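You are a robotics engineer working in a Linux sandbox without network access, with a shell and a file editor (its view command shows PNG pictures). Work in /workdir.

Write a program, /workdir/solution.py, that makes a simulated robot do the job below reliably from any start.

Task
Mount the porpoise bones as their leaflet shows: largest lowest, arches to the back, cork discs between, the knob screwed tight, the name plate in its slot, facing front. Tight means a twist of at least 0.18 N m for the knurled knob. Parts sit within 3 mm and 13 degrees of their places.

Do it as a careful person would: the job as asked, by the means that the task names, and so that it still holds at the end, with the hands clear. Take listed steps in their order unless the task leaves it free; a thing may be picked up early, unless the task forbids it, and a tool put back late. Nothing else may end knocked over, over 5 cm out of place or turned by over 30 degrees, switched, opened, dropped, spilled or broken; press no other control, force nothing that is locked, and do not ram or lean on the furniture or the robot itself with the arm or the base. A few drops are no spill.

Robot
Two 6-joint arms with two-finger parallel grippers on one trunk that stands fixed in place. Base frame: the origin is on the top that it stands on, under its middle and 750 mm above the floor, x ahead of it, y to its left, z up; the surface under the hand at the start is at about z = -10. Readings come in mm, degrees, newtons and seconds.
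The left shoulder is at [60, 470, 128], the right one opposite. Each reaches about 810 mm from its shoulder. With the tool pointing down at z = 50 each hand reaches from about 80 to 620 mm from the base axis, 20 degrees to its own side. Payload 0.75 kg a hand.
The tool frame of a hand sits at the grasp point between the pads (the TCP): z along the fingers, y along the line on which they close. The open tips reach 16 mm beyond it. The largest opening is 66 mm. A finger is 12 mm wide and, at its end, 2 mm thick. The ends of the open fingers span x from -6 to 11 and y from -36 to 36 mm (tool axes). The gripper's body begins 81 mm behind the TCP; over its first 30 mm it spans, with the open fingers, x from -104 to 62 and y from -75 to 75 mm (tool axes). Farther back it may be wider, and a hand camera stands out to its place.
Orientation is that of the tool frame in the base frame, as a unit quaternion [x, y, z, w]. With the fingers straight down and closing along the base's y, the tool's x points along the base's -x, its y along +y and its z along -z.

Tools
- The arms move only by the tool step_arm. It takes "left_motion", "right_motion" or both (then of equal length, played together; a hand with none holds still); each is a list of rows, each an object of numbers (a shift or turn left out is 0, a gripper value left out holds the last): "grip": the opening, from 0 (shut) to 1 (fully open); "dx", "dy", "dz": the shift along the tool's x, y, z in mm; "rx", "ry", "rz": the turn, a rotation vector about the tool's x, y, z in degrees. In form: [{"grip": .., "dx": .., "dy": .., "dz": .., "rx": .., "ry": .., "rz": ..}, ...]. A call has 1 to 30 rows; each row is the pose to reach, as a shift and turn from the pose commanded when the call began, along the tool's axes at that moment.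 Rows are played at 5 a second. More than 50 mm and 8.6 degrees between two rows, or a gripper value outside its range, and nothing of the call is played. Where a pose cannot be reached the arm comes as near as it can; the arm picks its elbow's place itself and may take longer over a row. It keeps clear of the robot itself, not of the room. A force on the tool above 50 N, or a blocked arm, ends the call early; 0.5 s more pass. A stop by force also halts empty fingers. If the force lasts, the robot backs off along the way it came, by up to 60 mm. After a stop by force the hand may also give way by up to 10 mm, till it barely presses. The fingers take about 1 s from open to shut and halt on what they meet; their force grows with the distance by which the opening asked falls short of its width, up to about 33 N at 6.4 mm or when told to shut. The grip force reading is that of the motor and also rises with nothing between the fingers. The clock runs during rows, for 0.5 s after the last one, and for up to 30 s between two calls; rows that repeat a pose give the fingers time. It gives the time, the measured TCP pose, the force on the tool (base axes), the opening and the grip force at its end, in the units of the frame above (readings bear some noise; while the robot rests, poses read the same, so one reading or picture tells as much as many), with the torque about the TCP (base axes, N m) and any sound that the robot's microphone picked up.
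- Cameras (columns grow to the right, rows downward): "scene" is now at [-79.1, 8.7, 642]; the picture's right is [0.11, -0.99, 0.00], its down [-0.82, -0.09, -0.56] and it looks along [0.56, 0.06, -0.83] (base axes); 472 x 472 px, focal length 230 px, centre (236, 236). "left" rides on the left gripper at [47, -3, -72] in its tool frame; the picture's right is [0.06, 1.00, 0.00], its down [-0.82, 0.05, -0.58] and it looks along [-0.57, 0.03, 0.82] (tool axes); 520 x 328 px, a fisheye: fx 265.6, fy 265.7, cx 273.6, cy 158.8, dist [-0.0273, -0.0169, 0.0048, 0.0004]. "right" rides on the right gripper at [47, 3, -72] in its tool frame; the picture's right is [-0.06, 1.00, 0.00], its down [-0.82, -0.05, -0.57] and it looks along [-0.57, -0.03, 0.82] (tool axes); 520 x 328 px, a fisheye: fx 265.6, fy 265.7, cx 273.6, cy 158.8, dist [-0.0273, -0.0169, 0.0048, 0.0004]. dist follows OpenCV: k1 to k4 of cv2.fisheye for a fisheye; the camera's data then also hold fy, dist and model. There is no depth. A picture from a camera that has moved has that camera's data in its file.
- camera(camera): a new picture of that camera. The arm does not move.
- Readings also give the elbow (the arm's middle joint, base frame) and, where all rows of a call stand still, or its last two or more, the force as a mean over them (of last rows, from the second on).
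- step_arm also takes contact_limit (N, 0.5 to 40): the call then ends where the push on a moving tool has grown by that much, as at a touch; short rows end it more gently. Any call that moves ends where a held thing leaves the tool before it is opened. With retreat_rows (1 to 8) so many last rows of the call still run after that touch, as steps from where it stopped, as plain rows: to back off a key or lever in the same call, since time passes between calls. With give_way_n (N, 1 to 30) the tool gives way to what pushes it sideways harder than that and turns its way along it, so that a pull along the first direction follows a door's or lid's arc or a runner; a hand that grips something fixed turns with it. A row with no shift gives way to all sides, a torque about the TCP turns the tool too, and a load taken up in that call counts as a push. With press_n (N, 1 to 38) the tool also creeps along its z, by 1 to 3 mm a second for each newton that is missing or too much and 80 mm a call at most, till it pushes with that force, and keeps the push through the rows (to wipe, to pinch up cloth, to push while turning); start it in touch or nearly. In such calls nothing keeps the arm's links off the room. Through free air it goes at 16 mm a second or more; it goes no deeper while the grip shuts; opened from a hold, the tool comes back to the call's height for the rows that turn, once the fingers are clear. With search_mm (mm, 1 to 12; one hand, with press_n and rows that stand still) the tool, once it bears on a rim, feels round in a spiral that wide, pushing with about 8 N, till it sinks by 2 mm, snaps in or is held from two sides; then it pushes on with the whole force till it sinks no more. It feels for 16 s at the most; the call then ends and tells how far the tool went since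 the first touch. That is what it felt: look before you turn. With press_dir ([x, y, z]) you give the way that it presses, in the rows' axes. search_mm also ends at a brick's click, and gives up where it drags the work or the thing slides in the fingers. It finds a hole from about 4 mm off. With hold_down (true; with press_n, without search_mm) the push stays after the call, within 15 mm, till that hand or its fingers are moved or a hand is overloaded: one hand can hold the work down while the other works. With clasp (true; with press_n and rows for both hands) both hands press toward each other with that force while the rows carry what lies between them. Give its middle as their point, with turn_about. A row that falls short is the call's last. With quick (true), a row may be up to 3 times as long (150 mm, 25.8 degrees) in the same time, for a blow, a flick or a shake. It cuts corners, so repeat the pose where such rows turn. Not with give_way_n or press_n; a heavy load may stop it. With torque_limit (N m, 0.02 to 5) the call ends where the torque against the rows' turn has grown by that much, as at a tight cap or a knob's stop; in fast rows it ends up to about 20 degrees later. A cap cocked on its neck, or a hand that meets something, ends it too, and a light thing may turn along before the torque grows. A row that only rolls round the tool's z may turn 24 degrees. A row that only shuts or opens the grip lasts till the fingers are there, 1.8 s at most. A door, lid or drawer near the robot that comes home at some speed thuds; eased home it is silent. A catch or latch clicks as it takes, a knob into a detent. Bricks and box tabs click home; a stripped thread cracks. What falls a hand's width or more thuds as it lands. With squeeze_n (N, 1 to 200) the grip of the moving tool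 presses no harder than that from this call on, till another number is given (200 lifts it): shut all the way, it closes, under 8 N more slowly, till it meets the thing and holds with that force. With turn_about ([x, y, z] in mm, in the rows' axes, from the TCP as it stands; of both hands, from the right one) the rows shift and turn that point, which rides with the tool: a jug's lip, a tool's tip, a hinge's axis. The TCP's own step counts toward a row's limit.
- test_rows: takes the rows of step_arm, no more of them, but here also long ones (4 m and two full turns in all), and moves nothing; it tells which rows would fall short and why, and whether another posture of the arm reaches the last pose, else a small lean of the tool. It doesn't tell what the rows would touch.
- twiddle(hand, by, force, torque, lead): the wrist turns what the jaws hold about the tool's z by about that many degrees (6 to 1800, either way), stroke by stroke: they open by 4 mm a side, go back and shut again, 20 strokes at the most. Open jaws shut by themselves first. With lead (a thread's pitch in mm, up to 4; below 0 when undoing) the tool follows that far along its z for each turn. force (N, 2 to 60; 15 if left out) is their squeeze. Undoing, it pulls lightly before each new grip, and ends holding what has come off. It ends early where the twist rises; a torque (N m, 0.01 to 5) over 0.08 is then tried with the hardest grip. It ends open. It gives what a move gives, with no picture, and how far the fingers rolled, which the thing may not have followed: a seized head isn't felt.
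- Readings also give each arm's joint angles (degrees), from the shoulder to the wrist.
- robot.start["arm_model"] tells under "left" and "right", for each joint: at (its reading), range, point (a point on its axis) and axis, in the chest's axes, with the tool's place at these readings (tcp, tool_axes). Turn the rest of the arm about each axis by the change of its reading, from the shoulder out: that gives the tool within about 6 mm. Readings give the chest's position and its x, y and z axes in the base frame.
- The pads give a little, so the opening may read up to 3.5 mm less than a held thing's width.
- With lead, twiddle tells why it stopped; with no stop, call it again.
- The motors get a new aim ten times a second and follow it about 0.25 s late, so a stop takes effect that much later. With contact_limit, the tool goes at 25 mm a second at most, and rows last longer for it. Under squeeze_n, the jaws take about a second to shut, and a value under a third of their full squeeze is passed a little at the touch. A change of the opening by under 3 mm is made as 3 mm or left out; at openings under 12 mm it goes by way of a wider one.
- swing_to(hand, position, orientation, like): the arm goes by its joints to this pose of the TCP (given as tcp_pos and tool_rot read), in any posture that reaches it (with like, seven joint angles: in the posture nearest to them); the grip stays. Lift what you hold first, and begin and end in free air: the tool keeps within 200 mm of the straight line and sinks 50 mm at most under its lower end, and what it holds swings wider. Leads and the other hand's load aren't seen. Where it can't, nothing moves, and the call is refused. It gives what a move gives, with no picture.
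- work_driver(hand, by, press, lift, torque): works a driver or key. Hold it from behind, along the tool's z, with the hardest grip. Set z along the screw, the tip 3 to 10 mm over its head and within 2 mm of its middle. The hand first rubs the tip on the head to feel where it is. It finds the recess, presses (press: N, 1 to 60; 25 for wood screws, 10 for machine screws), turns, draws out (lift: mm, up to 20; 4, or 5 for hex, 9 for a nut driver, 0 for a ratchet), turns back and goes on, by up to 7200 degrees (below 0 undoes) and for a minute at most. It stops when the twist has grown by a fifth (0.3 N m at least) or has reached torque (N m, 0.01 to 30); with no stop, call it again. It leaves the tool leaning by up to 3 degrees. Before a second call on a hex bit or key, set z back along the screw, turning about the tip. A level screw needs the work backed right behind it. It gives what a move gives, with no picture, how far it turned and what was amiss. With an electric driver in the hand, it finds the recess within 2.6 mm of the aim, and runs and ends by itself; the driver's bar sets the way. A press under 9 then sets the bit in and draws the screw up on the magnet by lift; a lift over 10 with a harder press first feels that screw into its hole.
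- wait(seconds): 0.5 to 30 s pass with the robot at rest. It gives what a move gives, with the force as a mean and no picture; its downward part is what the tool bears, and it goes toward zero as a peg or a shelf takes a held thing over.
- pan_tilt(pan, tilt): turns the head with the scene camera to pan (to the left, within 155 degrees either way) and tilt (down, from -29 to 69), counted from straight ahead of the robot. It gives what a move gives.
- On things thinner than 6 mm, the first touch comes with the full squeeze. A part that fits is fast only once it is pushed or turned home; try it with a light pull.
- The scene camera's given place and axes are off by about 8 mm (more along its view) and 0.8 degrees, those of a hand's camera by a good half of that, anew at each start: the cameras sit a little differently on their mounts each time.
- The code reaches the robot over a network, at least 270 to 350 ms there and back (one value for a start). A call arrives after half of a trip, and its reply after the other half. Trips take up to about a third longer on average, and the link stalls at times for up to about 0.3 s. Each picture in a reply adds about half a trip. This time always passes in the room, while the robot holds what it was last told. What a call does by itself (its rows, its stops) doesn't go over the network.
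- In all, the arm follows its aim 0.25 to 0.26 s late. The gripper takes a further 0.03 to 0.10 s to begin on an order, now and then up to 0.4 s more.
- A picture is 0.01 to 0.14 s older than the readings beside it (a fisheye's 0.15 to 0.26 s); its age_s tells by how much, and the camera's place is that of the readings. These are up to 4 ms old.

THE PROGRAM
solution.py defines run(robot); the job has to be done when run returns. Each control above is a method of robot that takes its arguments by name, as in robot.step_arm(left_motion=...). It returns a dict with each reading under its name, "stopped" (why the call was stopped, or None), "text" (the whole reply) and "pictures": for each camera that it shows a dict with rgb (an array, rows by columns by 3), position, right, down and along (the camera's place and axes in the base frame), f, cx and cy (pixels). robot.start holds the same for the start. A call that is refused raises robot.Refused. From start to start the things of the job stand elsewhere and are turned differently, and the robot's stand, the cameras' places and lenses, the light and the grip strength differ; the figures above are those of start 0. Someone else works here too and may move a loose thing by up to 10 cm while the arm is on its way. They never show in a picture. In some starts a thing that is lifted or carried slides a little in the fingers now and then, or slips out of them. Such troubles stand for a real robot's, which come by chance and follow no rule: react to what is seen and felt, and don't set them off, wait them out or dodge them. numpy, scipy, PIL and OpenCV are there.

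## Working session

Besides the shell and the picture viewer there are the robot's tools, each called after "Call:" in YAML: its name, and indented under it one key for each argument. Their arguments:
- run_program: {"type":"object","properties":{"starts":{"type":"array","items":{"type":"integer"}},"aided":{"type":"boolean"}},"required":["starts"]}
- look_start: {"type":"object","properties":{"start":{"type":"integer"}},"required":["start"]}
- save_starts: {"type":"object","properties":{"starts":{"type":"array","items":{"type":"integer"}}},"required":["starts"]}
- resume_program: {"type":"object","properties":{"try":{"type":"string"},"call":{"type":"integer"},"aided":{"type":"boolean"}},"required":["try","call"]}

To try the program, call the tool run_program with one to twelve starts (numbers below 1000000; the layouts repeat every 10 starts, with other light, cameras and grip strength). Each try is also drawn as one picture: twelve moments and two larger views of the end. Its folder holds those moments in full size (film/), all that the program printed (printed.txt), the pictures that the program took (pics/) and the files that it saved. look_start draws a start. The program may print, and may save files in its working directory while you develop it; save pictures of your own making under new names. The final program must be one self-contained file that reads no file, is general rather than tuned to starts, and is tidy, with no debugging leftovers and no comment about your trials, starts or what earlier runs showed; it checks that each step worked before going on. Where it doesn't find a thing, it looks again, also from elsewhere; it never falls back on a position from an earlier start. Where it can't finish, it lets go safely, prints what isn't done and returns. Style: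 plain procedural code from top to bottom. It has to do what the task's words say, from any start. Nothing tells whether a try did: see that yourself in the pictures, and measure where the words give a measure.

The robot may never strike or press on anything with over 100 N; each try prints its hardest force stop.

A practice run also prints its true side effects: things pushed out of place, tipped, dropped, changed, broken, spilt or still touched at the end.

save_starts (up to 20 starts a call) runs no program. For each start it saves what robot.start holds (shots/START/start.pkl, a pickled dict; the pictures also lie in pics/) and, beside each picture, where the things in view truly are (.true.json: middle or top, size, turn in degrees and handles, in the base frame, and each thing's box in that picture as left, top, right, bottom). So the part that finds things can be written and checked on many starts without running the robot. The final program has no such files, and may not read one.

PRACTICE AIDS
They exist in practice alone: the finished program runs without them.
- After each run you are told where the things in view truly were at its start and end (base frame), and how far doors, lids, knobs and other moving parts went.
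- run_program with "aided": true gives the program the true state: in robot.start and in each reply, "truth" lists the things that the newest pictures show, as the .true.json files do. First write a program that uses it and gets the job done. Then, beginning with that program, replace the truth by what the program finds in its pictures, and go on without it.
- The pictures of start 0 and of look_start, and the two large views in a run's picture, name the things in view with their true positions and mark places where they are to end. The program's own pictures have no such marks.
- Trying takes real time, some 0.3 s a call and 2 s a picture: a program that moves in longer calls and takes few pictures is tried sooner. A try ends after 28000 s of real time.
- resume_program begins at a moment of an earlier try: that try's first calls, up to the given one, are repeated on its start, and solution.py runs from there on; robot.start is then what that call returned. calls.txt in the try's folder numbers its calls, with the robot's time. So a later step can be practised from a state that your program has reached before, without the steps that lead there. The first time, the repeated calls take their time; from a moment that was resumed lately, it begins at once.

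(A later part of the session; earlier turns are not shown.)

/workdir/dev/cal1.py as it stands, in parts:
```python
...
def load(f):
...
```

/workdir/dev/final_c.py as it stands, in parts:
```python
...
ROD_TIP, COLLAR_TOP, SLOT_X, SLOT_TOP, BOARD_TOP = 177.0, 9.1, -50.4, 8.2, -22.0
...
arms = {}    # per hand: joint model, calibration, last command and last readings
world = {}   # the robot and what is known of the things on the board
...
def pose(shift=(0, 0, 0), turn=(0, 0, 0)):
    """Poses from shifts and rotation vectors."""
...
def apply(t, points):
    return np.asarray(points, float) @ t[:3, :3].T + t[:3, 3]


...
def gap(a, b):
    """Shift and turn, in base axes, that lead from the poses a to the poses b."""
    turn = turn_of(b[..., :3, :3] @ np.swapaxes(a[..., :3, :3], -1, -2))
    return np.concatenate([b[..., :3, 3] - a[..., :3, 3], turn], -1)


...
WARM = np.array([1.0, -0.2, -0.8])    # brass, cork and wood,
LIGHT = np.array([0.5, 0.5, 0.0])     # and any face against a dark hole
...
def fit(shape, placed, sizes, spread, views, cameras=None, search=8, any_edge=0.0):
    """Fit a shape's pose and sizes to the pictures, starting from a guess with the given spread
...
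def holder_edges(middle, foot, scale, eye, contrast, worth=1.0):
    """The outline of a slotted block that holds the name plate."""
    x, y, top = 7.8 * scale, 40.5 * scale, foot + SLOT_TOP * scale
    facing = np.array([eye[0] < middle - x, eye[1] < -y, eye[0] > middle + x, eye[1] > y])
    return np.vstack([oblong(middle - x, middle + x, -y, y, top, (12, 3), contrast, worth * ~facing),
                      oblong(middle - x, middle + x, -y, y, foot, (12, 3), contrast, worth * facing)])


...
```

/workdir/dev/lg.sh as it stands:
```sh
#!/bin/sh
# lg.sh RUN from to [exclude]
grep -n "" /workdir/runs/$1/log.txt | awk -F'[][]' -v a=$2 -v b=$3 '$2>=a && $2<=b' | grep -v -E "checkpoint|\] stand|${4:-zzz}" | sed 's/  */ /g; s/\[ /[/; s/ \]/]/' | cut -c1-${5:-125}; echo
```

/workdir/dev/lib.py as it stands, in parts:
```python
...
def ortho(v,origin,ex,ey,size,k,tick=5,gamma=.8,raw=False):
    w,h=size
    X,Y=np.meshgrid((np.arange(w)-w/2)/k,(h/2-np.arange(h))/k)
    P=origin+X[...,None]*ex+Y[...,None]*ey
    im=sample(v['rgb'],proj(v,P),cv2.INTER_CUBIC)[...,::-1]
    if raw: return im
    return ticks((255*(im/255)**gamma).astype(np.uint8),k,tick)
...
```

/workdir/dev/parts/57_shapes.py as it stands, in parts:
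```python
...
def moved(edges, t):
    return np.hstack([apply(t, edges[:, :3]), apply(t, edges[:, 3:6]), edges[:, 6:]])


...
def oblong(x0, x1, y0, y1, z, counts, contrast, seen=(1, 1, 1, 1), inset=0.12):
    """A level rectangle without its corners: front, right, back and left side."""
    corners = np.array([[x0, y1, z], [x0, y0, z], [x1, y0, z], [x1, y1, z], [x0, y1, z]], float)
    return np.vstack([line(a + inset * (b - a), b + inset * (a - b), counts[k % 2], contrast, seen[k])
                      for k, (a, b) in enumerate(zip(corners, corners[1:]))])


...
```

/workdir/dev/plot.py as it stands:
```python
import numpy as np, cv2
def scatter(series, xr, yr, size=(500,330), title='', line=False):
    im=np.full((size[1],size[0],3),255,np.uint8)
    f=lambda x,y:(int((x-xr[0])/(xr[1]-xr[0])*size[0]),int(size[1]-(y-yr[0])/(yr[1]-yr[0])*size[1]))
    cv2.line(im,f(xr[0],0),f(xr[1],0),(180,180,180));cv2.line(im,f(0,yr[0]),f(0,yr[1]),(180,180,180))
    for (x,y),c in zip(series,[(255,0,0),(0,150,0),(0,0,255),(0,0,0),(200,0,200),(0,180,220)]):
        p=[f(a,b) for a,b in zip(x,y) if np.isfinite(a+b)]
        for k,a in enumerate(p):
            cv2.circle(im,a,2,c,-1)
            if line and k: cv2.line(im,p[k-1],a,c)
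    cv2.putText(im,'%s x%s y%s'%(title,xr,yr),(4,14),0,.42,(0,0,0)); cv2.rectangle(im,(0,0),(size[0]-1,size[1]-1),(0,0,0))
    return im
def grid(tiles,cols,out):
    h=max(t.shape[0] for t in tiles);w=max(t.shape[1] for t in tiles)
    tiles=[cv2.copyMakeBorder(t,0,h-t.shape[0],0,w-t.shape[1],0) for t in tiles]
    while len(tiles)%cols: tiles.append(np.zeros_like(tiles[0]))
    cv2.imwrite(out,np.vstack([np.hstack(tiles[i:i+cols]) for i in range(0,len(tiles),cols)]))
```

```bash
cd /workdir; cat dev/parts/55_fit.py; cat dev/parts/05_debug.py; cat dev/lib.py | head -60
```

```text
# ---------------------------------------------------------------- fitting outlines to pictures

PALE = np.array([0.0, 0.35, 0.65])    # colour weights that make bone stand out,
WARM = np.array([1.0, -0.2, -0.8])    # brass, cork and wood,
LIGHT = np.array([0.5, 0.5, 0.0])     # and any face against a dark hole


def curve(points, contrast, seen=True, bulge=0.0):
    """Edge pieces along a line of points. The side that contrast favours lies to the left as
    seen from the camera; a rounded edge shows bulge mm to the right of its line."""
    count = len(points) - 1
    return np.column_stack([points[:-1], points[1:], np.broadcast_to(contrast, (count, 3)),
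                            np.broadcast_to(seen, count), np.broadcast_to(bulge, count)])


def line(a, b, count, contrast, seen=True, bulge=0.0):
    return curve(np.linspace(a, b, count + 1), contrast, seen, bulge)


def colours(view):
    if "smooth" not in view:
        view["smooth"] = cv2.GaussianBlur(view["rgb"], (0, 0), 0.7)
    return view["smooth"]


def edge_places(shape, placed, sizes, view, camera):
    """The shape's edge pieces, with their middles, left normals and lengths in the picture."""
    t = inv(camera) @ placed
    edges = shape(sizes, inv(t)[:3, 3])
    ends = apply(t, edges[:, :6].reshape(-1, 2, 3))
    middle = ends.mean(1)
    across = np.cross(middle, ends[:, 1] - ends[:, 0])
    across *= edges[:, 10:] / (np.linalg.norm(across, axis=1, keepdims=True) + 1e-9)
    uv = pixels(view, ends + across[:, None])
    along = uv[:, 1] - uv[:, 0]
    length = np.linalg.norm(along, axis=1) + 1e-9
    return edges, uv.mean(1), along[:, ::-1] * [1, -1] / length[:, None], length


def edge_strength(view, edges, middle, left, length, offsets, any_edge):
    """How plainly each piece's edge shows at each offset along its normal, from 0 to 1."""
    steps = np.arange(offsets[0] - 1, offsets[-1] + 1.1, 0.5)
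    uv = middle[:, None] + left[:, None] * steps[:, None]
    aside = (left[:, ::-1] * [1, -1] * np.clip(length / 3, 0.6, 3)[:, None])[:, None]
    rgb = sum(sample(colours(view), uv + k * aside).astype(float) for k in (-1, 0, 1)) / 3
    change = rgb[:, 4:] - rgb[:, :-4]
    rise = np.maximum(np.einsum("nkc,nc->nk", change, edges[:, 6:9]),
                      any_edge * np.linalg.norm(change, axis=2))
    clear = sample(clear_part(view), uv, cv2.INTER_NEAREST)
    return rise / (rise + 14) * np.minimum(clear[:, 4:], clear[:, :-4])


def best_shift(jac, strength, offsets, spread):
    """Search the unknowns at random, in ever narrower rounds, for where most edges show."""
    rng, rows = np.random.default_rng(0), np.arange(len(jac))
    mean, root = np.zeros(len(spread)), np.diag(spread)
    for blur in (5, 4, 3, 2, 1.5):
        soft = ndimage.gaussian_filter1d(strength, blur, axis=1, mode="constant")
        tries = mean + rng.standard_normal((1200, len(spread))) @ root.T
        columns = np.clip(np.round(2 * (tries @ jac.T - offsets[0])), 0, len(offsets) - 1).astype(int)
        score = soft[rows, columns].mean(1) - 0.002 * ((tries / spread) ** 2).sum(1)
        elite = tries[np.argsort(-score)[:30]]
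        mean = elite[:6].mean(0)
        root = np.linalg.cholesky(np.atleast_2d(np.cov(elite.T)) + np.diag((0.03 * spread) ** 2))
    return mean


def fit(shape, placed, sizes, spread, views, cameras=None, search=8, any_edge=0.0):
    """Fit a shape's pose and sizes to the pictures, starting from a guess with the given spread
    (shifts, turns, sizes); any_edge is the worth of edges whose colours are not as expected.
    Returns the pose, the sizes and the share of edges found."""
    cameras = [camera_of(view) for view in views] if cameras is None else cameras
    spread = np.pad(np.array(spread, float), (0, 6 + len(sizes) - len(spread)))
    free = np.flatnonzero(spread)
    slack = np.concatenate([spread[free], np.full(2 * len(views), 0.5 if len(views) > 1 else 0.01)])
    x, share = np.zeros(len(slack)), 0.0

    def state(values):
        full = np.zeros(len(spread))
        full[free] = values[:len(free)]
        return placed @ pose(full[:3], full[3:6]), sizes + full[6:]

    for turn, width in enumerate((search, min(search, 5), 3, 2, 2)):
        offsets, parts = np.arange(-width, width + 0.1, 0.5), []
        for k, (view, camera) in enumerate(zip(views, cameras)):
            edges, middle, left, length = edge_places(shape, *state(x), view, camera)
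            own = slice(len(free) + 2 * k, len(free) + 2 * k + 2)
            jac = np.zeros((len(edges), len(x)))
            for n, nudge in enumerate(np.eye(len(x))[:len(free)] * 0.01):
                jac[:, n] = ((edge_places(shape, *state(x + nudge), view, camera)[1] - middle) * left).sum(1) / 0.01
            jac[:, own], middle = left, middle + x[own]
            near = middle[:, None] + left[:, None] * [[-1.5], [1.5]]
            keep = (edges[:, 9] > 0) & (length > 0.5) & sample(clear_part(view), near, cv2.INTER_NEAREST).all(1)
            if keep.any():
                strength = edge_strength(view, edges[keep], middle[keep], left[keep], length[keep], offsets, any_edge)
                parts.append((jac[keep], strength, edges[keep, 9] * np.minimum(length[keep] / 4, 1)))
        if sum(len(part[0]) for part in parts) < 12:
            return placed, sizes, 0.0
        jac, strength, worth = (np.concatenate(column) for column in zip(*parts))
        if turn == 0:
            some = slice(None, None, 1 + len(jac) // 1500)
            x[:len(free)] = best_shift(jac[some, :len(free)], (strength * worth[:, None])[some], offsets, spread[free])
            continue
        rows = np.arange(len(jac))
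        peak = (strength * np.exp(-0.5 * (offsets / width) ** 2))[:, 1:-1].argmax(1) + 1
        before, top, after = (strength[rows, peak + k] for k in (-1, 0, 1))
        miss = offsets[peak] + np.clip(0.25 * (after - before) / np.maximum(2 * top - before - after, 1e-3), -0.5, 0.5)
        step = np.zeros(len(x))
        for scale in (width / 2, width / 3, width / 3):
            weight = 4 * worth * top ** 2 / (1 + ((miss - jac @ step) / scale) ** 2) ** 2
            step = np.linalg.solve((jac.T * weight) @ jac + np.diag(slack ** -2.0),
                                   jac.T @ (weight * miss) - x / slack ** 2)
        x += step
        share = np.average((np.abs(miss - jac @ step) < 1) & (top > 0.3), weights=worth)
    return *state(x), share

import pickle  # DEBUG
np.set_printoptions(precision=1, suppress=True, linewidth=200)  # DEBUG
LOG = {"events": [], "lines": []}  # DEBUG
def debug(*words, views=None, placed=None, thing=None):  # DEBUG
    text = " ".join(f"{w:.2f}" if isinstance(w, float) else str(w) for w in words)  # DEBUG
    LOG["lines"].append(f"[{LOG.get('calls', 0)}] " + text)  # DEBUG
    if views is not None:  # DEBUG
        LOG["events"].append(dict(line=len(LOG["lines"]) - 1, views=views, placed=placed, shape=thing["shape"].__name__, sizes=thing["sizes"].copy(),  # DEBUG
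                                  stand=(world["stand"]["pose"].copy(), world["stand"]["sizes"].copy()) if "stand" in world else None))  # DEBUG

def checkpoint(tag):  # DEBUG
    w = {k: v for k, v in world.items() if k not in ("robot", "views")}  # DEBUG
    for t in w["things"]:  # DEBUG
        if "shape" in t: t["shape"] = t["shape"].__name__  # DEBUG
    pickle.dump((arms, w), open(f"state{LOG.get('calls', 0)}.pkl", "wb"))  # DEBUG
    for t in w["things"]:  # DEBUG
        if "shape" in t: t["shape"] = globals()[t["shape"]]  # DEBUG
    debug("checkpoint", tag)  # DEBUG
def restore(robot, path):  # DEBUG
    a, w = pickle.load(open(path, "rb"))  # DEBUG
    arms.update(a); world.update(w); world["robot"] = robot  # DEBUG
    LOG["calls"] = int(path.split("state")[-1][:-4])  # DEBUG
    for t in w["things"]:  # DEBUG
        if "shape" in t: t["shape"] = globals()[t["shape"]]  # DEBUG
def truly(*words):  # DEBUG
    r = ([r[2] for r in LOG.get("replies", []) if "truth" in r[2]] or [{}])[-1]  # DEBUG
    return " ".join("%s(%d,%d,%d y%d t%d)" % (w[:5], *t["centre"][:2], t["foot_top_z"][0], t["yaw"], t["tilt"]) for w in words for t in r.get("truth", []) if w in t["name"])  # DEBUG
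import glob,pickle,json,sys,time,os
_src=''.join(open(f).read() for f in sorted(glob.glob('/workdir/dev/parts/*.py')))
open('/workdir/dev/_all.py','w').write(_src)
exec(compile(_src,'/workdir/dev/_all.py','exec'))
np.set_printoptions(precision=2,suppress=True,linewidth=200)
from plot import scatter, grid as tiles
class Fake: pass
def truth(st):
    return json.load(open('/workdir/shots/%d/pics/000_scene.true.json'%st))['things']
def load_log(f):
    D=pickle.load(open(f,'rb')); r=Fake(); r.start=D['start']; begin(r)
    V=[]
    for e in D['log']:
        note(e['reply']); r.camera=lambda camera,e=e:{'pictures':{camera:e['pic']}}
        v=look(e['hand']); v['tag']=e.get('tag'); V.append(v)
    return V
SPREAD=np.tile([1.5]*3+[2.5]*3+[5]*3+[.7]*3,2)
def full_calib(V):
    M=matched_rays(V)
    return calibrate(V,M,np.zeros(24),SPREAD,np.zeros(24),(25,15,10,7,5,3,2,1.4,1,.7,.5,.5,.5))
def load2(f, recal=True):
    D=pickle.load(open(f,'rb')); r=Fake(); r.start=D['start']; begin(r); V=D['views']
    x=D['x']
    if recal:
        if os.path.exists(f+'.x.npy'): x=np.load(f+'.x.npy')
        else:
            setx(x); W=[v for v in V if v['tag']=='survey']+[v for v in V if v['tag'] not in('survey','opening')][::3]
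            x=calibrate(W,matched_rays(W),np.zeros(24),SPREAD,x,(2,1,.7,.5,.5,.5))[0]; np.save(f+'.x.npy',x); print((x-D['x']).reshape(2,12))
    setx(x)
    return V,D['truth']
def setx(x):
    for hand,v in zip(HANDS,x.reshape(2,12)):
        arm=arms[hand]; arm['offset'],arm['mount']=v[:6].copy(),pose(v[6:9])@arm['told mount']@pose(turn=v[9:])
def proj(v,P): return pixels(v,apply(inv(camera_of(v)),P))
def zoom(v,centre,size,scale,pts=(),gamma=.8,cam=None):
    """upright crop round a world point; pts = list of (world points, bgr)"""
    cam=camera_of(v) if cam is None else cam
    pr=lambda P: pixels(v,apply(inv(cam),P))
    c=pr(centre); w,h=size
    A=np.array([[-scale,0,w/2+scale*c[0]],[0,-scale,h/2+scale*c[1]]])
    im=cv2.warpAffine((255*(v['rgb'][...,::-1]/255)**gamma).astype(np.uint8),A,(w,h),flags=cv2.INTER_CUBIC)
    for P,col in pts:
        for p in (pr(P) if np.shape(P)[-1]==3 else np.array(P)).reshape(-1,2)@A[:,:2].T+A[:,2]:
            if np.isfinite(p).all() and abs(p).max()<5000: cv2.circle(im,(int(p[0]*4),int(p[1]*4)),4,col,-1,cv2.LINE_AA,2)
    return im
def top_of(t): return np.array(t['centre'][:2]+[t['foot_top_z'][1]],float)
def ortho(v,origin,ex,ey,size,k,tick=5,gamma=.8,raw=False):
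    w,h=size
    X,Y=np.meshgrid((np.arange(w)-w/2)/k,(h/2-np.arange(h))/k)
    P=origin+X[...,None]*ex+Y[...,None]*ey
    im=sample(v['rgb'],proj(v,P),cv2.INTER_CUBIC)[...,::-1]
    if raw: return im
    return ticks((255*(im/255)**gamma).astype(np.uint8),k,tick)
def ticks(im,k,tick):
    im=np.ascontiguousarray(im); h,w=im.shape[:2]
    for i in range(-40,41):
        for j in range(-40,41):
            x,y=int(round(w/2+i*tick*k)),int(round(h/2-j*tick*k))
            if 0<=x<w and 0<=y<h: cv2.circle(im,(x,y),1,(0,0,255) if i==0 or j==0 else (255,80,0),-1)
    return im
```

```bash
cd /workdir; dev/lg.sh 033_start95 770 900 "corner" 150; grep -n "def holder_edges" -A12 dev/parts/57_shapes.py; sed -n '/^def seat_on_rod/,$p' dev/parts/70_pick.py; sed -n '/^def load3/,/^def /p' dev/lib.py
```

```text
397:[772] measure name plate 1 [1.4 1. 0.9 -0. 0. -0.1] 0.66
398:[772] read [129.2 15.7 0. 0.]
399:[772] plan name plate inf left []
400:[772] take name plate left -82.94 0.00
401:[777] measure name plate 2 [-0. -0.6 -0.2 0. -0. -0.] 0.86
402:[780] measure name plate 3 [0.1 -0.1 -0. -0. -0. -0.] 0.88
403:[780] measure name plate 1 [0.1 -0. 0. 0. 0. 0.] 0.95
404:[783] before closing [0.2 0.3 -0.2 0.1 0.2 0.]
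405:[786] held name plate [0.2 0.4 0. -0.2 0. 0.2] 0.94 0.77
406:[791] plan name plate 6.71 left []
407:[791] take name plate left -82.72 40.25
408:[796] measure name plate 2 [0.1 0.1 0.2 0.2 0.1 0.] 0.93
409:[799] measure name plate 3 [0. -0. 0.3 -0. 0. -0.1] 0.93
410:[799] measure name plate 1 [0.1 -0.1 0.1 0. 0. 0.] 0.90
411:[800] before closing [-0.4 0.2 0.1 0. -0. -0.]
412:[803] held name plate [-0.9 0.4 -0.3 -0.1 1.1 0.2] 0.76 0.94
413:[807] held name plate [0.2 -0.1 0.1 0. -0.1 0.1] 0.73 0.80
419:[814] TROUBLE the left hand cannot reach its place
422:[843] find name plate 0.88 [177.3 -225.3 25.3] 7.27 [ 0. -0. 1.] 0.00
423:[849] measure name plate 3 [-0.1 0. 0.4 -0. 0. -0.1] 0.76
424:[849] measure name plate 3 [0. -0. -0. -0. 0. 0.] 0.81
427:[857] measure name plate 1 [0.4 0.3 -0.2 0. -0. -0.7] 0.74
428:[857] read [97.9 2.7 0. 0.]
429:[857] plan name plate 3.77 right []
430:[857] take name plate right -263.52 40.00
431:[862] measure name plate 2 [-0.6 -0. 0.4 0. 0. 0.8] 0.97
432:[865] measure name plate 3 [-0.5 0.1 0.6 -0. 0. 0.1] 0.90
433:[865] measure name plate 1 [-0.3 0. -0.1 0. 0. 0.] 0.95
434:[867] before closing [0.2 0.6 0.1 -0.1 -0.1 -0.1]
435:[870] held name plate [0. -0.1 0. 0. -0. -0.1] 0.91 0.95
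436:[874] held name plate [0.1 -0.1 0. -0. -0. -0.1] 0.71 0.70
444:[891] measure name plate 2 [1.6 0.2 0.2 0.1 -0. -0.] 0.74
445:[891] plate [0.6 -0. 0.2 0.1 -0. 0.] plate(211,-38,21 y-83 t0) stand(258,-31,-3 y-83 t0)

86:def holder_edges(middle, foot, scale, eye, contrast, worth=1.0):
87-    """The outline of a slotted block that holds the name plate."""
88-    x, y, top = 7.8 * scale, 40.5 * scale, foot + SLOT_TOP * scale
89-    facing = np.array([eye[0] < middle - x, eye[1] < -y, eye[0] > middle + x, eye[1] > y])
90-    return np.vstack([oblong(middle - x, middle + x, -y, y, top, (12, 3), contrast, worth * ~facing),
91-                      oblong(middle - x, middle + x, -y, y, foot, (12, 3), contrast, worth * facing)])
92-
93-
94-def plate_edges(sizes, eye):
95-    """The second size is how much of the plate's foot a holder hides, the third the worth of that holder's edges."""
96-    half = sizes[0] * np.array([2, 32.8, 13.5])
97-    parts = []
98-    for face in pose(-half * UP, [(0, 0, 0), (180, 0, 0), (90, 0, 0), (-90, 0, 0), (0, 90, 0), (0, -90, 0)]):
def seat_on_rod(hand, part):
    """See that the part lies at its seat, with a stroke down the rod if it does not; False if that is no help."""
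    if shows_on_rod(hand, part):
        return True
    if part["kind"] != "knob":
        stroke_down(hand, part)
    return shows_on_rod(hand, part)


def mount_on_rod(part):
    """Thread a bone or a disc on the rod, unless it has been found to lie there already."""
    if not near_rod(part):
        hand, grasp, turn = planned(part, threading_plan)
        take(hand, part, grasp)
        thread(hand, part, turn)
        let_go(hand)
        if not seat_on_rod(hand, part):
            raise Trouble(f"the {part['name']} does not lie on the part below")
    world["stand"]["sizes"][1] = seat_of(part)
    world["mounted"].append(part)
def load3(d):
    L=pickle.load(open(d+'/log.pkl','rb'))
    for v in L.get('survey',[])+[v for e in L.get('events',[]) for v in e['views']]:
        if v['rgb'].ndim==1: v['rgb']=cv2.imdecode(v['rgb'],1)
    if 'arms' in L:
        arms.update(L['arms']); arms['left']['held']=arms['right']['held']=None
        world.update({"things": [], "mounted": [], "floor": 0.0, "fixed points": robot_points(), "retries": 0}); return L
    r=Fake(); r.start=L['start']; begin(r)
    for h in HANDS: arms[h]['offset'],arms[h]['mount']=L['calib'][h]
    return L
def masked(v):
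```

```bash
cd /workdir; python dev/show.py 033_start105 395,435 --all --stand --cols 2 --size 600x380 --scale 3; cat dev/show.py | head -40
```

```text
from lib import *
import argparse
a=argparse.ArgumentParser(); a.add_argument('d'); a.add_argument('lines'); a.add_argument('--all',action='store_true'); a.add_argument('--stand',action='store_true'); a.add_argument('--scale',type=float,default=1.7); a.add_argument('--cols',type=int,default=4); a.add_argument('--size',default='390x300'); a=a.parse_args()
lines=[]
for w in a.lines.split(','):
    p=[int(x) for x in w.split('-')]; lines+=range(p[0],p[-1]+1)
show(load3(glob.glob('runs/'+a.d+'*')[0]),lines,last=not a.all,stand=a.stand,scale=a.scale,cols=a.cols,size=tuple(int(x) for x in a.size.split('x')))
```

View /workdir/v/m1.png

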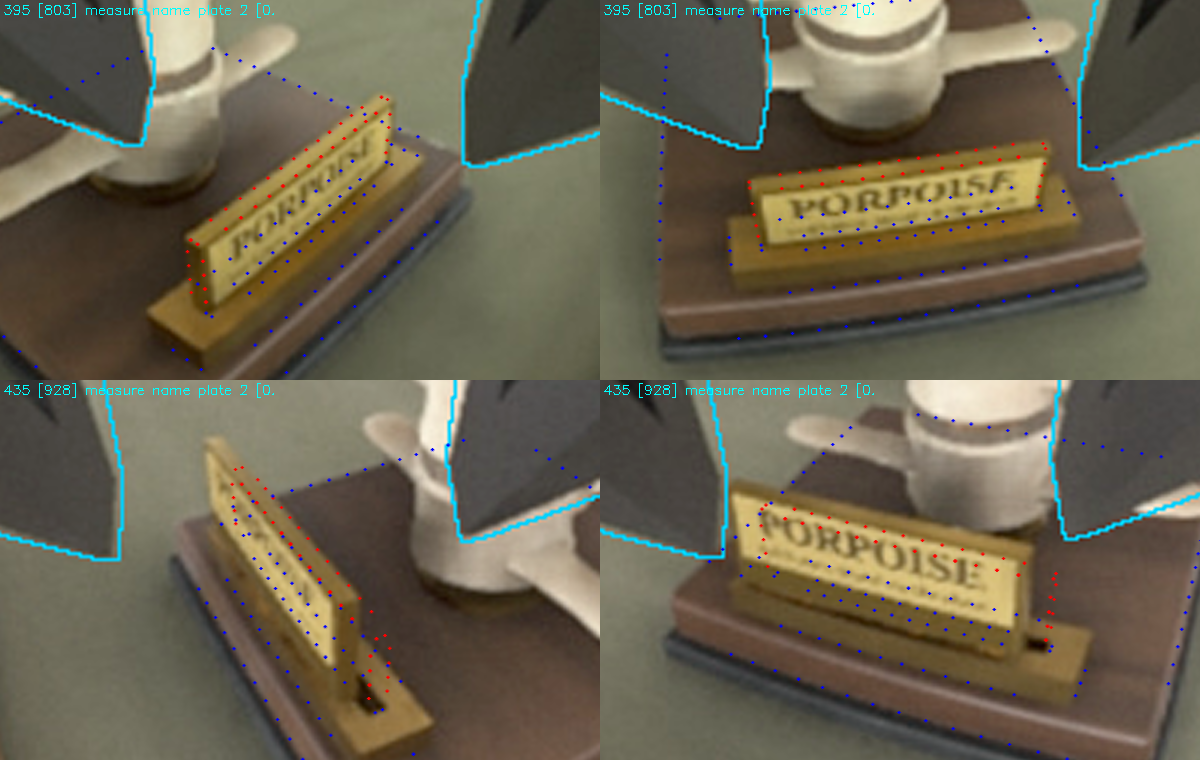

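```bash
cd /workdir; dev/lg.sh 033_start95 806 816 zzz 150; sed -n '/^def slide/,/^def free_way/p' dev/parts/40_move.py; sed -n '/^def let_go/,/^def /p;/^def draw_back/,/^def /p' dev/parts/70_pick.py dev/parts/40_move.py
```

```text
413:[807] held name plate [0.2 -0.1 0.1 0. -0.1 0.1] 0.73 0.80
415:[811] corner [1.9 5.1 -0.7] plate(209,-35,28 y-82 t13) stand(258,-31,-3 y-83 t0)
416:[812] corner [0.8 6.1 -3.6] plate(208,-34,25 y-82 t13) stand(258,-31,-3 y-83 t0)
417:[813] corner [-0.3 7.3 -6.8] plate(210,-32,22 y-83 t6) stand(258,-31,-3 y-83 t0)
418:[814] corner [-0.5 1.1 -8.7] plate(211,-39,20 y-83 t6) stand(258,-31,-3 y-83 t0)
419:[814] TROUBLE the left hand cannot reach its place

def slide(hand, goal, step=10, **options):
    """Move the tool in a straight line; returns the shift by which it falls short."""
    start = tool_pose(hand)
    move = gap(start, goal)
    shares = np.linspace(0, 1, 2 + int(max(np.linalg.norm(move[:3]) / 15, np.linalg.norm(move[3:]) / 6)))[1:, None]
    tools = pose(turn=move[3:] * shares) @ start
    tools[:, :3, 3] = start[:3, 3] + move[:3] * shares
    glide(hand, tools, step, **options)
    return goal[:3, 3] - tool_pose(hand)[:3, 3]


def home(hand):
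    return tool_at((170, 400 * SIDE[hand], 270), -30 * SIDE[hand], 20)


def detour(hand, q, height, back):
    """A posture like q with the tool at least that high and drawn back toward the shoulder."""
    t = tool_pose(hand, q)
    t[2, 3] = max(t[2, 3], height)
    inward = unit((arms[hand]["point"][0] - t[:3, 3]) * [1, 1, 0])
    for extra in (0, 25, 50, 100):
        found = posture(hand, pose(inward * (back + extra)) @ t)
        if found is not None:
            return found
    return q


def free_way(hand, goal):
def let_go(hand):
    """Open the fingers and draw back."""
    arm = arms[hand]
    part, arm["held"] = arm["held"], None
    part["pose"] = tool_pose(hand) @ part["in hand"]
    set_opening(hand, arm["width"] + 13)
    draw_back(hand, 30)


def draw_back(hand, distance):
def draw_back(hand, distance):
    """Draw the hand back along its fingers; where it cannot go that way, toward its shoulder."""
    tool = tool_pose(hand)
    inward = -flat(natural(hand, tool[:3, 3]))
    for far, back in [(far, back) for far in (distance, distance / 2) for back in (0, 15, 40, -15)]:
        goal = pose(inward * back) @ backed(tool, far)
        if posture(hand, goal) is not None:
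            slide(hand, goal)
            return


def free_places(hand, part, grasp):
```

```bash
cd /workdir; cat > dev/t50.py <<'E'
from lib import *
import copy
out=[]
for d in sorted(glob.glob('runs/02[5-9]_start*')+glob.glob('runs/03*_start*')):
    if not os.path.exists(d+'/log.pkl'): continue
    try: L=pickle.load(open(d+'/log.pkl','rb'))
    except Exception as e: continue
    if 'arms' not in L: continue
    lines=open(d+'/log.txt').read().split('\n')
    for e in L['events']:
        if e['line']+1<len(lines) and '] plate [' in lines[e['line']+1]:
            for v in e['views']:
                if v['rgb'].ndim==1: v['rgb']=cv2.imdecode(v['rgb'],1)
                v.pop('smooth',None)
            out.append((d[5:],lines[e['line']+1],L['arms'],e))
pickle.dump(out,open('dev/platechecks.pkl','wb')); print(len(out))
E
cd /workdir; python dev/t50.py
cat > dev/t51.py <<'E'
from lib import *
D=pickle.load(open('dev/platechecks.pkl','rb'))
def holder(sizes,eye): return holder_edges(0,-27*sizes[0],sizes[0],eye,WARM)
for d,line,A,e in D:
    arms.update(A); world.update({"things": [], "mounted": []})
    sp,ss=e['stand']; s=ss[0]; slot=sp@pose((SLOT_X*s,0,27*s)); V=e['views']
    j=fit(plate_edges,slot,np.array([s,SLOT_TOP*s,1]),[1.5,1.5,1.5,0,0,1],V,search=6,any_edge=0.4)
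    j0=fit(plate_edges,slot,np.array([s,SLOT_TOP*s,1]),[1.5,1.5,1.5,0,0,1],V,search=6,any_edge=0.)
    h=fit(holder,slot,np.array([s]),[1.5,1.5,1.5,0,0,1],V,search=6)
    P=[fit(plate_edges,slot@pose((x,0,z)),np.array([s,SLOT_TOP*s,0]),[2,3,2,3,2,2],V,search=12,any_edge=0.4) for x,z in ((0,0),(-4,8),(4,8),(0,4))]
    p=max(P,key=lambda f:f[2])
    print(d,len(V),'%.2f %.2f h%.2f'%(j[2],j0[2],h[2]),np.round([f[2] for f in P],2),np.round(gap(h[0],p[0]),1)[:5],'%.1f %.1f'%(np.linalg.norm(gap(h[0],p[0])[:3]),np.linalg.norm(gap(slot,p[0])[:3])))
E
python dev/t51.py | sed 's/  */ /g'
```

```text
45
025_start50 2 0.78 0.70 h0.48 [0.81 0.76 0.85 0.74] [-4.8 -0.3 1.4 -1.6 -1. ] 5.0 1.8
025_start51 2 0.77 0.72 h0.55 [0.72 0.72 0.76 0.79] [-4.7 0.9 0.2 -2.8 -0.8] 4.8 2.3
025_start52 2 0.84 0.63 h0.66 [0.75 0.78 0.88 0.87] [-0.4 0.1 0.4 -0.8 -1.1] 0.6 0.9
025_start53 2 0.76 0.63 h0.61 [0.75 0.75 0.7 0.71] [-5.8 -0.6 2.8 -2.6 -1.3] 6.4 3.6
025_start54 2 0.79 0.75 h0.78 [0.74 0.71 0.69 0.72] [-0.1 0.3 -0.1 0.1 -1.2] 0.3 0.4
025_start55 2 0.69 0.59 h0.60 [0.77 0.79 0.7 0.74] [-6.6 0.8 2.1 2.6 -0.8] 7.0 5.4
025_start56 2 0.76 0.74 h0.80 [0.71 0.75 0.72 0.75] [-1.6 0.4 1.4 1.7 -1.3] 2.2 3.4
025_start57 2 0.73 0.58 h0.48 [0.82 0.82 0.83 0.81] [-4.2 -1.7 2. -2.3 -0.5] 4.9 2.0
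025_start58 2 0.82 0.70 h0.75 [0.72 0.72 0.7 0.72] [-2. 0.5 1.7 1.4 -1.4] 2.6 3.8
025_start59 2 0.80 0.73 h0.77 [0.77 0.71 0.77 0.79] [-0.4 2.4 -0.1 -1.1 -2.1] 2.5 2.4
028_start60 2 0.79 0.66 h0.76 [0.82 0.76 0.79 0.8 ] [ 1.2 -1.3 -1.4 -0.4 -0.5] 2.2 1.6
028_start61 2 0.68 0.58 h0.57 [0.67 0.76 0.78 0.79] [-5.7 0.5 0.6 1.8 -1.4] 5.8 3.1
028_start66 2 0.72 0.68 h0.48 [0.73 0.74 0.58 0.87] [-3.6 2.1 -1. -2.3 -2. ] 4.3 2.0
028_start68 2 0.78 0.67 h0.72 [0.68 0.69 0.52 0.77] [-1.5 0.4 1. -1.6 -1.3] 1.9 2.3
030_start70 2 0.69 0.70 h0.48 [0.74 0.69 0.7 0.7 ] [-3.5 1.9 -0.8 -1.2 -1.2] 4.1 1.9
030_start74 2 0.81 0.71 h0.75 [0.74 0.7 0.71 0.68] [ 0.9 -1.5 -1.4 -0.2 -0.7] 2.2 2.3
030_start76 2 0.83 0.70 h0.72 [0.82 0.72 0.78 0.83] [ 0.6 -1.6 -0.7 0.3 -0.3] 1.8 1.2
030_start79 2 0.84 0.74 h0.57 [0.71 0.85 0.56 0.73] [-3.3 -0.1 2.2 -1.7 -2.4] 4.0 3.5
031_start63 2 0.50 0.56 h0.50 [0.79 0.76 0.77 0.81] [-3.7 1.5 -0.4 -1.3 -1.5] 4.0 1.4
031_start79 2 0.81 0.72 h0.77 [0.73 0.7 0.74 0.66] [-1. 0. 1. -1.7 -0.6] 1.4 1.9
032_start80 2 0.76 0.67 h0.42 [0.78 0.82 0.8 0.8 ] [-4.8 1.3 0.1 -1.2 -3. ] 4.9 2.4
032_start81 2 0.72 0.70 h0.45 [0.69 0.78 0.82 0.72] [-5.4 -0.7 2.2 -2.3 -0.3] 5.9 3.2
032_start82 2 0.80 0.72 h0.53 [0.79 0.78 0.86 0.82] [-4.3 -0.1 1.3 -1.5 -1.6] 4.5 1.3
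032_start83 2 0.70 0.66 h0.53 [0.87 0.81 0.84 0.84] [-2.8 1.2 -1. -0.9 -1.2] 3.2 1.2
032_start84 2 0.75 0.67 h0.70 [0.64 0.71 0.71 0.74] [-1.6 0.3 0.9 1.3 -1.3] 1.9 1.5
032_start85 2 0.77 0.65 h0.45 [0.79 0.8 0.86 0.81] [-4.6 -1.5 1.4 -1.9 -1. ] 5.0 2.4
032_start86 2 0.84 0.71 h0.65 [0.73 0.73 0.84 0.83] [ 0.4 0.2 0.1 0.5 -0.9] 0.4 1.2
032_start87 2 0.69 0.61 h0.43 [0.75 0.8 0.36 0.81] [-4.1 -1.2 0.7 -2.1 -1.4] 4.4 1.9
032_start88 2 0.82 0.70 h0.72 [0.78 0.77 0.81 0.82] [-0.1 -0.4 0. 0.2 -0.1] 0.4 1.4
032_start90 2 0.77 0.61 h0.55 [0.75 0.76 0.75 0.82] [-1.3 -0.2 0.5 -0.4 -1.7] 1.4 2.4
032_start96 2 0.75 0.75 h0.77 [0.73 0.72 0.74 0.72] [-0.1 -1.7 0.3 1.6 0.2] 1.7 1.9
033_start100 2 0.82 0.67 h0.45 [0.75 0.71 0.78 0.79] [-3.9 1.4 0.6 -1.2 -1.7] 4.2 1.7
033_start105 2 0.71 0.55 h0.48 [0.75 0.69 0.7 0.74] [ 0.1 1.3 -0.1 0.3 -0.6] 1.3 2.5
033_start105 2 0.71 0.46 h0.47 [0.7 0.74 0.71 0.8 ] [-3.1 3.8 2.5 0.5 1.1] 5.5 6.3
033_start106 2 0.79 0.76 h0.75 [0.83 0.8 0.78 0.8 ] [ 1.1 -1.8 -1.4 0. -0.3] 2.5 1.6
033_start89 2 0.72 0.71 h0.47 [0.75 0.73 0.64 0.81] [-5. -0.1 1.1 -1.5 -1.5] 5.1 2.4
033_start91 2 0.72 0.71 h0.45 [0.72 0.8 0.76 0.76] [-7.6 -2.4 3.6 -2.6 -1.1] 8.7 5.9
033_start92 2 0.86 0.68 h0.62 [0.88 0.83 0.81 0.84] [ 0.5 0.3 -0.8 -0.6 -1.7] 1.0 0.4
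033_start93 2 0.71 0.58 h0.48 [0.66 0.7 0.69 0.67] [-2.7 1.8 1.1 -1.3 -1.9] 3.4 3.0
033_start94 2 0.84 0.74 h0.78 [0.79 0.84 0.8 0.78] [-1.2 -0.1 1. 1.7 -0.4] 1.6 1.5
033_start94 2 0.86 0.72 h0.77 [0.84 0.87 0.77 0.78] [-1. -0.3 1. 1.6 -0.5] 1.4 0.9
033_start95 2 0.72 0.71 h0.47 [0.8 0.77 0.82 0.75] [-3.8 -1.2 0.8 -2. -1. ] 4.1 1.7
033_start97 2 0.74 0.71 h0.62 [0.87 0.81 0.84 0.87] [-0.6 -0.4 -0.1 -2.3 -0.7] 0.7 0.9
033_start98 2 0.76 0.72 h0.50 [0.7 0.73 0.71 0.64] [-6.2 0.2 2.2 1.4 -1.3] 6.6 4.1
033_start99 2 0.74 0.66 h0.68 [0.74 0.78 0.76 0.73] [-1. 0.2 0.8 -0.2 -2.2] 1.3 2.0
```

```bash
cd /workdir; cat > dev/t52.py <<'E'
from lib import *
# all plate events after reading, with truth
out=[]
for d in sorted(glob.glob('runs/03[23]_start*')):
    if not os.path.exists(d+'/log.pkl'): continue
    try: L=pickle.load(open(d+'/log.pkl','rb'))
    except Exception as e: continue
    lines=open(d+'/log.txt').read().split('\n')
    for e in L['events']:
        if e['shape']=='plate_edges':
            for v in e['views']: v.pop('smooth',None)
            out.append((d[5:],lines[e['line']],L['arms'],e))
pickle.dump(out,open('dev/plateevents.pkl','wb')); print(len(out))
ims=[]
for d,line,A,e in out:
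    if 'measure name plate 1' in line and len(ims)<8 and float(line.split()[-1])<0.8:
        arms.update(A); v=dict(e['views'][0]); 
        if v['rgb'].ndim==1: v['rgb']=cv2.imdecode(v['rgb'],1)
        P=e['placed']; s=e['sizes'][0]
        ims.append(ortho(v,apply(P,s*np.array([-2,0,-13.5])),-P[:3,1]*s,P[:3,2]*s,(640,300),8))
cv2.imwrite('v/m1.png',np.vstack([np.hstack(ims[i:i+2]) for i in (0,2,4)]))
E
python dev/t52.py
```

```text
216
```

View /workdir/v/m1.png

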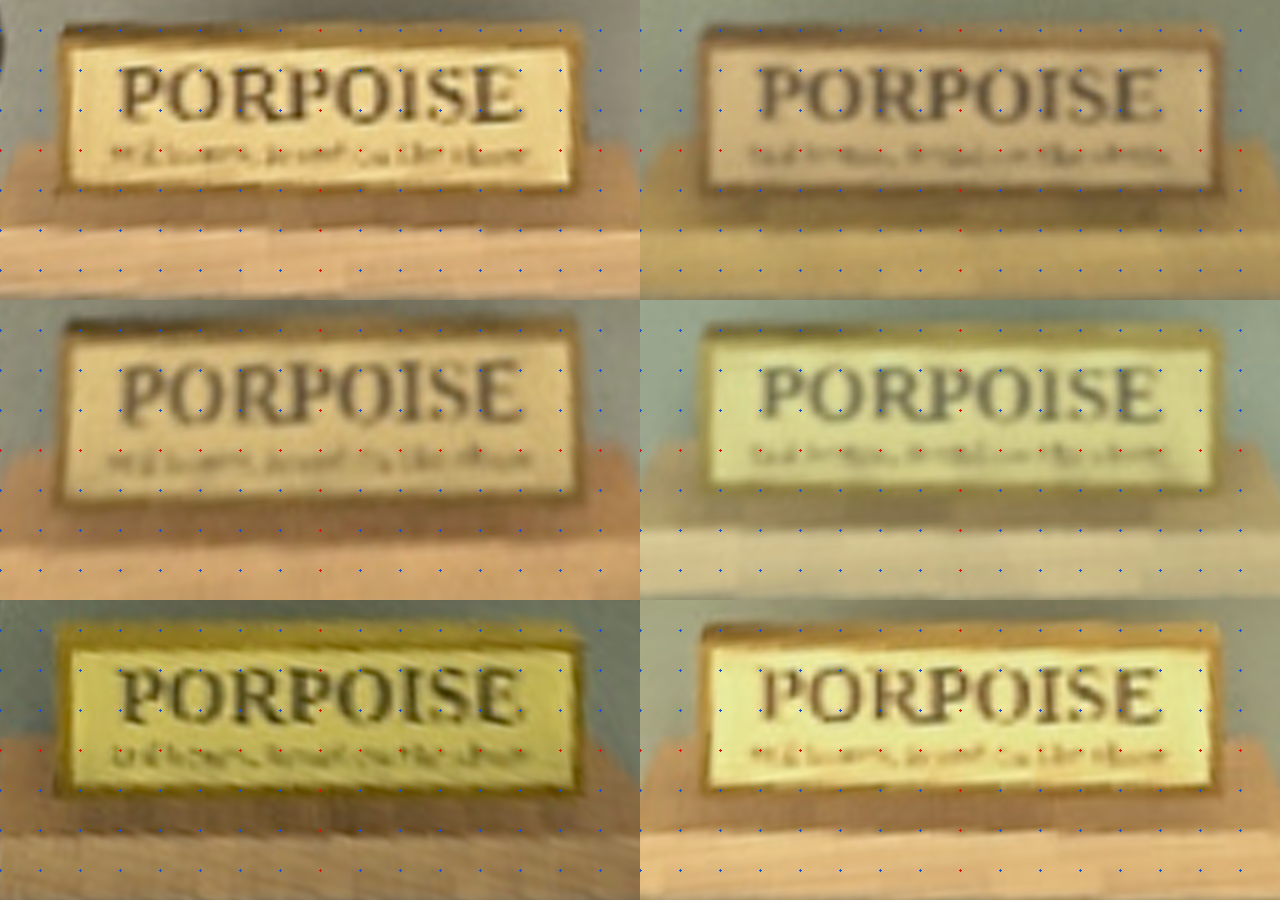

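```bash
cd /workdir; grep -n "def oblong" -A10 dev/parts/57_shapes.py; cat > dev/t51.py <<'E'
from lib import *
D=pickle.load(open('dev/platechecks.pkl','rb'))
def label_edges(sizes, eye):
    """The outline of the light field on the plate's front that bears the name."""
    s=sizes[0]
    return moved(oblong(-18.1*s, -0.7*s, -31.3*s, 31.3*s, 2*s, (12, 5), LIGHT, [eye[0] < -2*s]*4), pose(turn=(0,-90,0)))
if __name__=='__main__':
  for d,line,A,e in D:
    arms.update(A); world.update({"things": [], "mounted": []})
    sp,ss=e['stand']; s=ss[0]; slot=sp@pose((SLOT_X*s,0,27*s)); V=e['views']
    p=fit(label_edges,slot,np.array([s]),[1,2,2,3,0,1],V,search=10)
    q=fit(label_edges,slot,np.array([s]),[0,2,2,3,0,0],V,search=10)
    print(d[4:],'%.2f'%p[2],np.round(gap(slot,p[0]),1)[:4],'%.2f'%q[2],np.round(gap(slot,q[0]),1)[1:4])
E
python dev/t51.py | sed 's/  */ /g'
```

```text
25:def oblong(x0, x1, y0, y1, z, counts, contrast, seen=(1, 1, 1, 1), inset=0.12):
26-    """A level rectangle without its corners: front, right, back and left side."""
27-    corners = np.array([[x0, y1, z], [x0, y0, z], [x1, y0, z], [x1, y1, z], [x0, y1, z]], float)
28-    return np.vstack([line(a + inset * (b - a), b + inset * (a - b), counts[k % 2], contrast, seen[k])
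29-                      for k, (a, b) in enumerate(zip(corners, corners[1:]))])
30-
31-
32-def bone_sizes(scale, rank):
33-    """Body radius, height, half span of the wings and length of the spine; rank 0 is the largest."""
34-    return scale * (np.array([19.9, 24.3, 60.2, 65.8]) - rank * np.array([1.48, 1.0, 7.03, 7.2]))
35-
start50 1.00 [-0.7 -0.2 0.6 0.6] 1.00 [0.1 0.1 0.2]
start51 1.00 [-0.5 0.5 1.1 0.3] 0.98 [ 0.5 0.6 -0.5]
start52 1.00 [-0.6 0.1 0.7 0.6] 0.96 [ 0.3 0.1 -0.1]
start53 1.00 [-0.3 -0. 0.3 -0.3] 1.00 [ 0.1 0.1 -0.3]
start54 1.00 [ 0.1 0. -0.6 -0.1] 1.00 [ 0.1 -0.5 0. ]
start55 1.00 [-0.3 -0.1 0.3 -0.2] 1.00 [-0.2 -0. 0.3]
start56 1.00 [-0.7 -0.2 0.7 -0. ] 1.00 [-0.7 0.1 0.1]
start57 1.00 [-0.2 0.1 -0.3 0.3] 1.00 [ 0.2 -0.4 0.1]
start58 1.00 [-0.8 -0.1 1.1 -0.1] 0.97 [-0.7 0.4 0.1]
start59 1.00 [-0.2 0.7 0.3 -0.1] 1.00 [ 0.7 0.3 -0.2]
start60 0.80 [ 0.1 -0.1 4.5 0.4] 0.83 [-0. 4.6 -0. ]
start61 1.00 [-0.4 -0.1 0.2 0. ] 1.00 [-0.3 -0.2 0.4]
start66 1.00 [-0.1 -0. -0.6 0.5] 1.00 [-0. -0.7 0.3]
start68 1.00 [-0.2 0.8 0. 0.4] 1.00 [ 0.8 -0.1 -0. ]
start70 1.00 [-0.1 0.4 0.2 0.4] 1.00 [ 0.3 0.2 -0.3]
start74 1.00 [ 0. -0.1 -0.7 0.3] 1.00 [-0.1 -0.7 0.4]
start76 0.96 [ 0.1 -0.2 5.5 0.4] 0.94 [0.1 5.6 0.1]
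start79 1.00 [-0.4 0.7 0.2 0.2] 1.00 [ 0.8 -0.1 0.4]
start63 1.00 [-0.4 -0.4 0.8 -0. ] 1.00 [-0.2 0.5 -0.1]
start79 1.00 [-0.5 0.6 0.1 0.5] 1.00 [ 0.7 -0.2 0.3]
start80 1.00 [-0.2 0.3 0.5 0.4] 1.00 [ 0.4 0.4 -0. ]
start81 1.00 [-0.2 0.6 0.6 0.1] 1.00 [ 0.7 0.5 -0.2]
start82 1.00 [-0.2 0.2 -0.1 0.3] 1.00 [ 0.3 -0.2 0.2]
start83 1.00 [-0.6 -0.3 0.9 0.5] 1.00 [-0.1 0.4 0.4]
start84 1.00 [-0.1 -0.3 -0.9 -0.1] 1.00 [-0.3 -1. -0.1]
start85 1.00 [-0.2 0.2 0.4 0.1] 1.00 [ 0.1 0.3 -0.4]
start86 1.00 [-0.2 -0.2 0.7 -0. ] 1.00 [-0.2 0.6 0.1]
start87 1.00 [-0.1 0.3 -0.4 0.4] 1.00 [ 0.3 -0.4 0.2]
start88 1.00 [-0.5 -0.6 0.7 -0. ] 1.00 [-0.8 0.3 -0.2]
start90 1.00 [-1. -0.3 0.9 0.2] 1.00 [0.3 0. 0.2]
start96 1.00 [-0.8 0.4 0.8 0.6] 0.96 [-0.1 -0. 0.1]
start100 1.00 [-0.3 -0.1 0.7 0.4] 1.00 [0. 0.5 0.3]
start105 1.00 [ 1.9 0.5 0.3 -0.8] 0.99 [ 1.4 2.5 -0.5]
start105 0.56 [-0.7 3. -3.3 -0.4] 0.54 [ 3. -3.6 -0.6]
start106 1.00 [-0.6 -0.2 0.7 0.4] 0.84 [-0.8 5.4 0.4]
start89 1.00 [-0.3 0.6 0.4 0.3] 1.00 [0.7 0.2 0.1]
start91 1.00 [-0.3 0.5 0.7 0.2] 1.00 [ 0.6 0.5 -0.4]
start92 1.00 [-0.3 0.3 0.3 0.3] 1.00 [0.3 0.1 0. ]
start93 1.00 [-0.6 0.3 0.8 -0.1] 1.00 [0.5 0.2 0.1]
start94 1.00 [ 0.2 -0.6 -0.6 -0. ] 1.00 [-0.5 -0.4 0.1]
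start94 1.00 [ 0.4 -0.3 -0.9 -0.3] 1.00 [-0.2 -0.6 -0.4]
start95 1.00 [0.2 0.1 0.1 0.3] 1.00 [-0.1 0.3 0.1]
start97 1.00 [-0.5 -0.1 0.5 0.6] 1.00 [0.2 0.1 0.7]
start98 1.00 [-1.1 -0.1 1.2 -0.5] 0.93 [-1. 0.2 -0.2]
start99 1.00 [-0.2 0.6 0.6 -0. ] 1.00 [ 0.6 0.5 -0.1]
```

```bash
cd /workdir; cat > dev/t53.py <<'E'
from t51 import *
R=[]
offs=[(0,0,0),(0,0,-2),(0,0,-3),(0,0,-4),(0,0,-6),(0,0,-8.4),(4,0,-8.4),(-4,0,-8.4),(-5.5,0,-8.4),(-4,3,-8.4),(-4,-3,-8.4)]
for d,line,A,e in D:
    arms.update(A); world.update({"things": [], "mounted": []})
    sp,ss=e['stand']; s=ss[0]; V=e['views']; row=[]
    for o in offs:
        slot=sp@pose((SLOT_X*s,0,27*s))@pose(o)
        p=fit(label_edges,slot,np.array([s]),[1,1,1,2,0,1],V,search=4)
        row.append((p[2],np.linalg.norm(gap(slot,p[0])[:3])))
    R.append(row)
    if row[0][0]<0.97 or row[0][1]>1.6: print(d,row[0])
R=np.array(R)
for k,o in enumerate(offs): print(o,'accepted',((R[:,k,0]>0.85)&(R[:,k,1]<3)).sum(),'of',len(R),'share',np.percentile(R[:,k,0],[0,50,100]))
E
python dev/t53.py | sed 's/  */ /g'
```

```text
028_start60 (np.float64(0.968515539020833), np.float64(0.07662399663554458))
033_start105 (np.float64(1.0), np.float64(1.9657658359050785))
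033_start105 (np.float64(0.5453153873807761), np.float64(2.2034813534490207))
(0, 0, 0) accepted 44 of 45 share [0.55 1. 1. ]
(0, 0, -2) accepted 43 of 45 share [0.59 1. 1. ]
(0, 0, -3) accepted 35 of 45 share [0.45 1. 1. ]
(0, 0, -4) accepted 10 of 45 share [0.42 1. 1. ]
(0, 0, -6) accepted 1 of 45 share [0.5 0.65 1. ]
(0, 0, -8.4) accepted 1 of 45 share [0.47 0.64 0.87]
(4, 0, -8.4) accepted 1 of 45 share [0.47 0.83 0.97]
(-4, 0, -8.4) accepted 0 of 45 share [0.34 0.63 0.84]
(-5.5, 0, -8.4) accepted 0 of 45 share [0.24 0.52 0.7 ]
(-4, 3, -8.4) accepted 0 of 45 share [0.33 0.61 0.8 ]
(-4, -3, -8.4) accepted 0 of 45 share [0.35 0.56 0.8 ]
```

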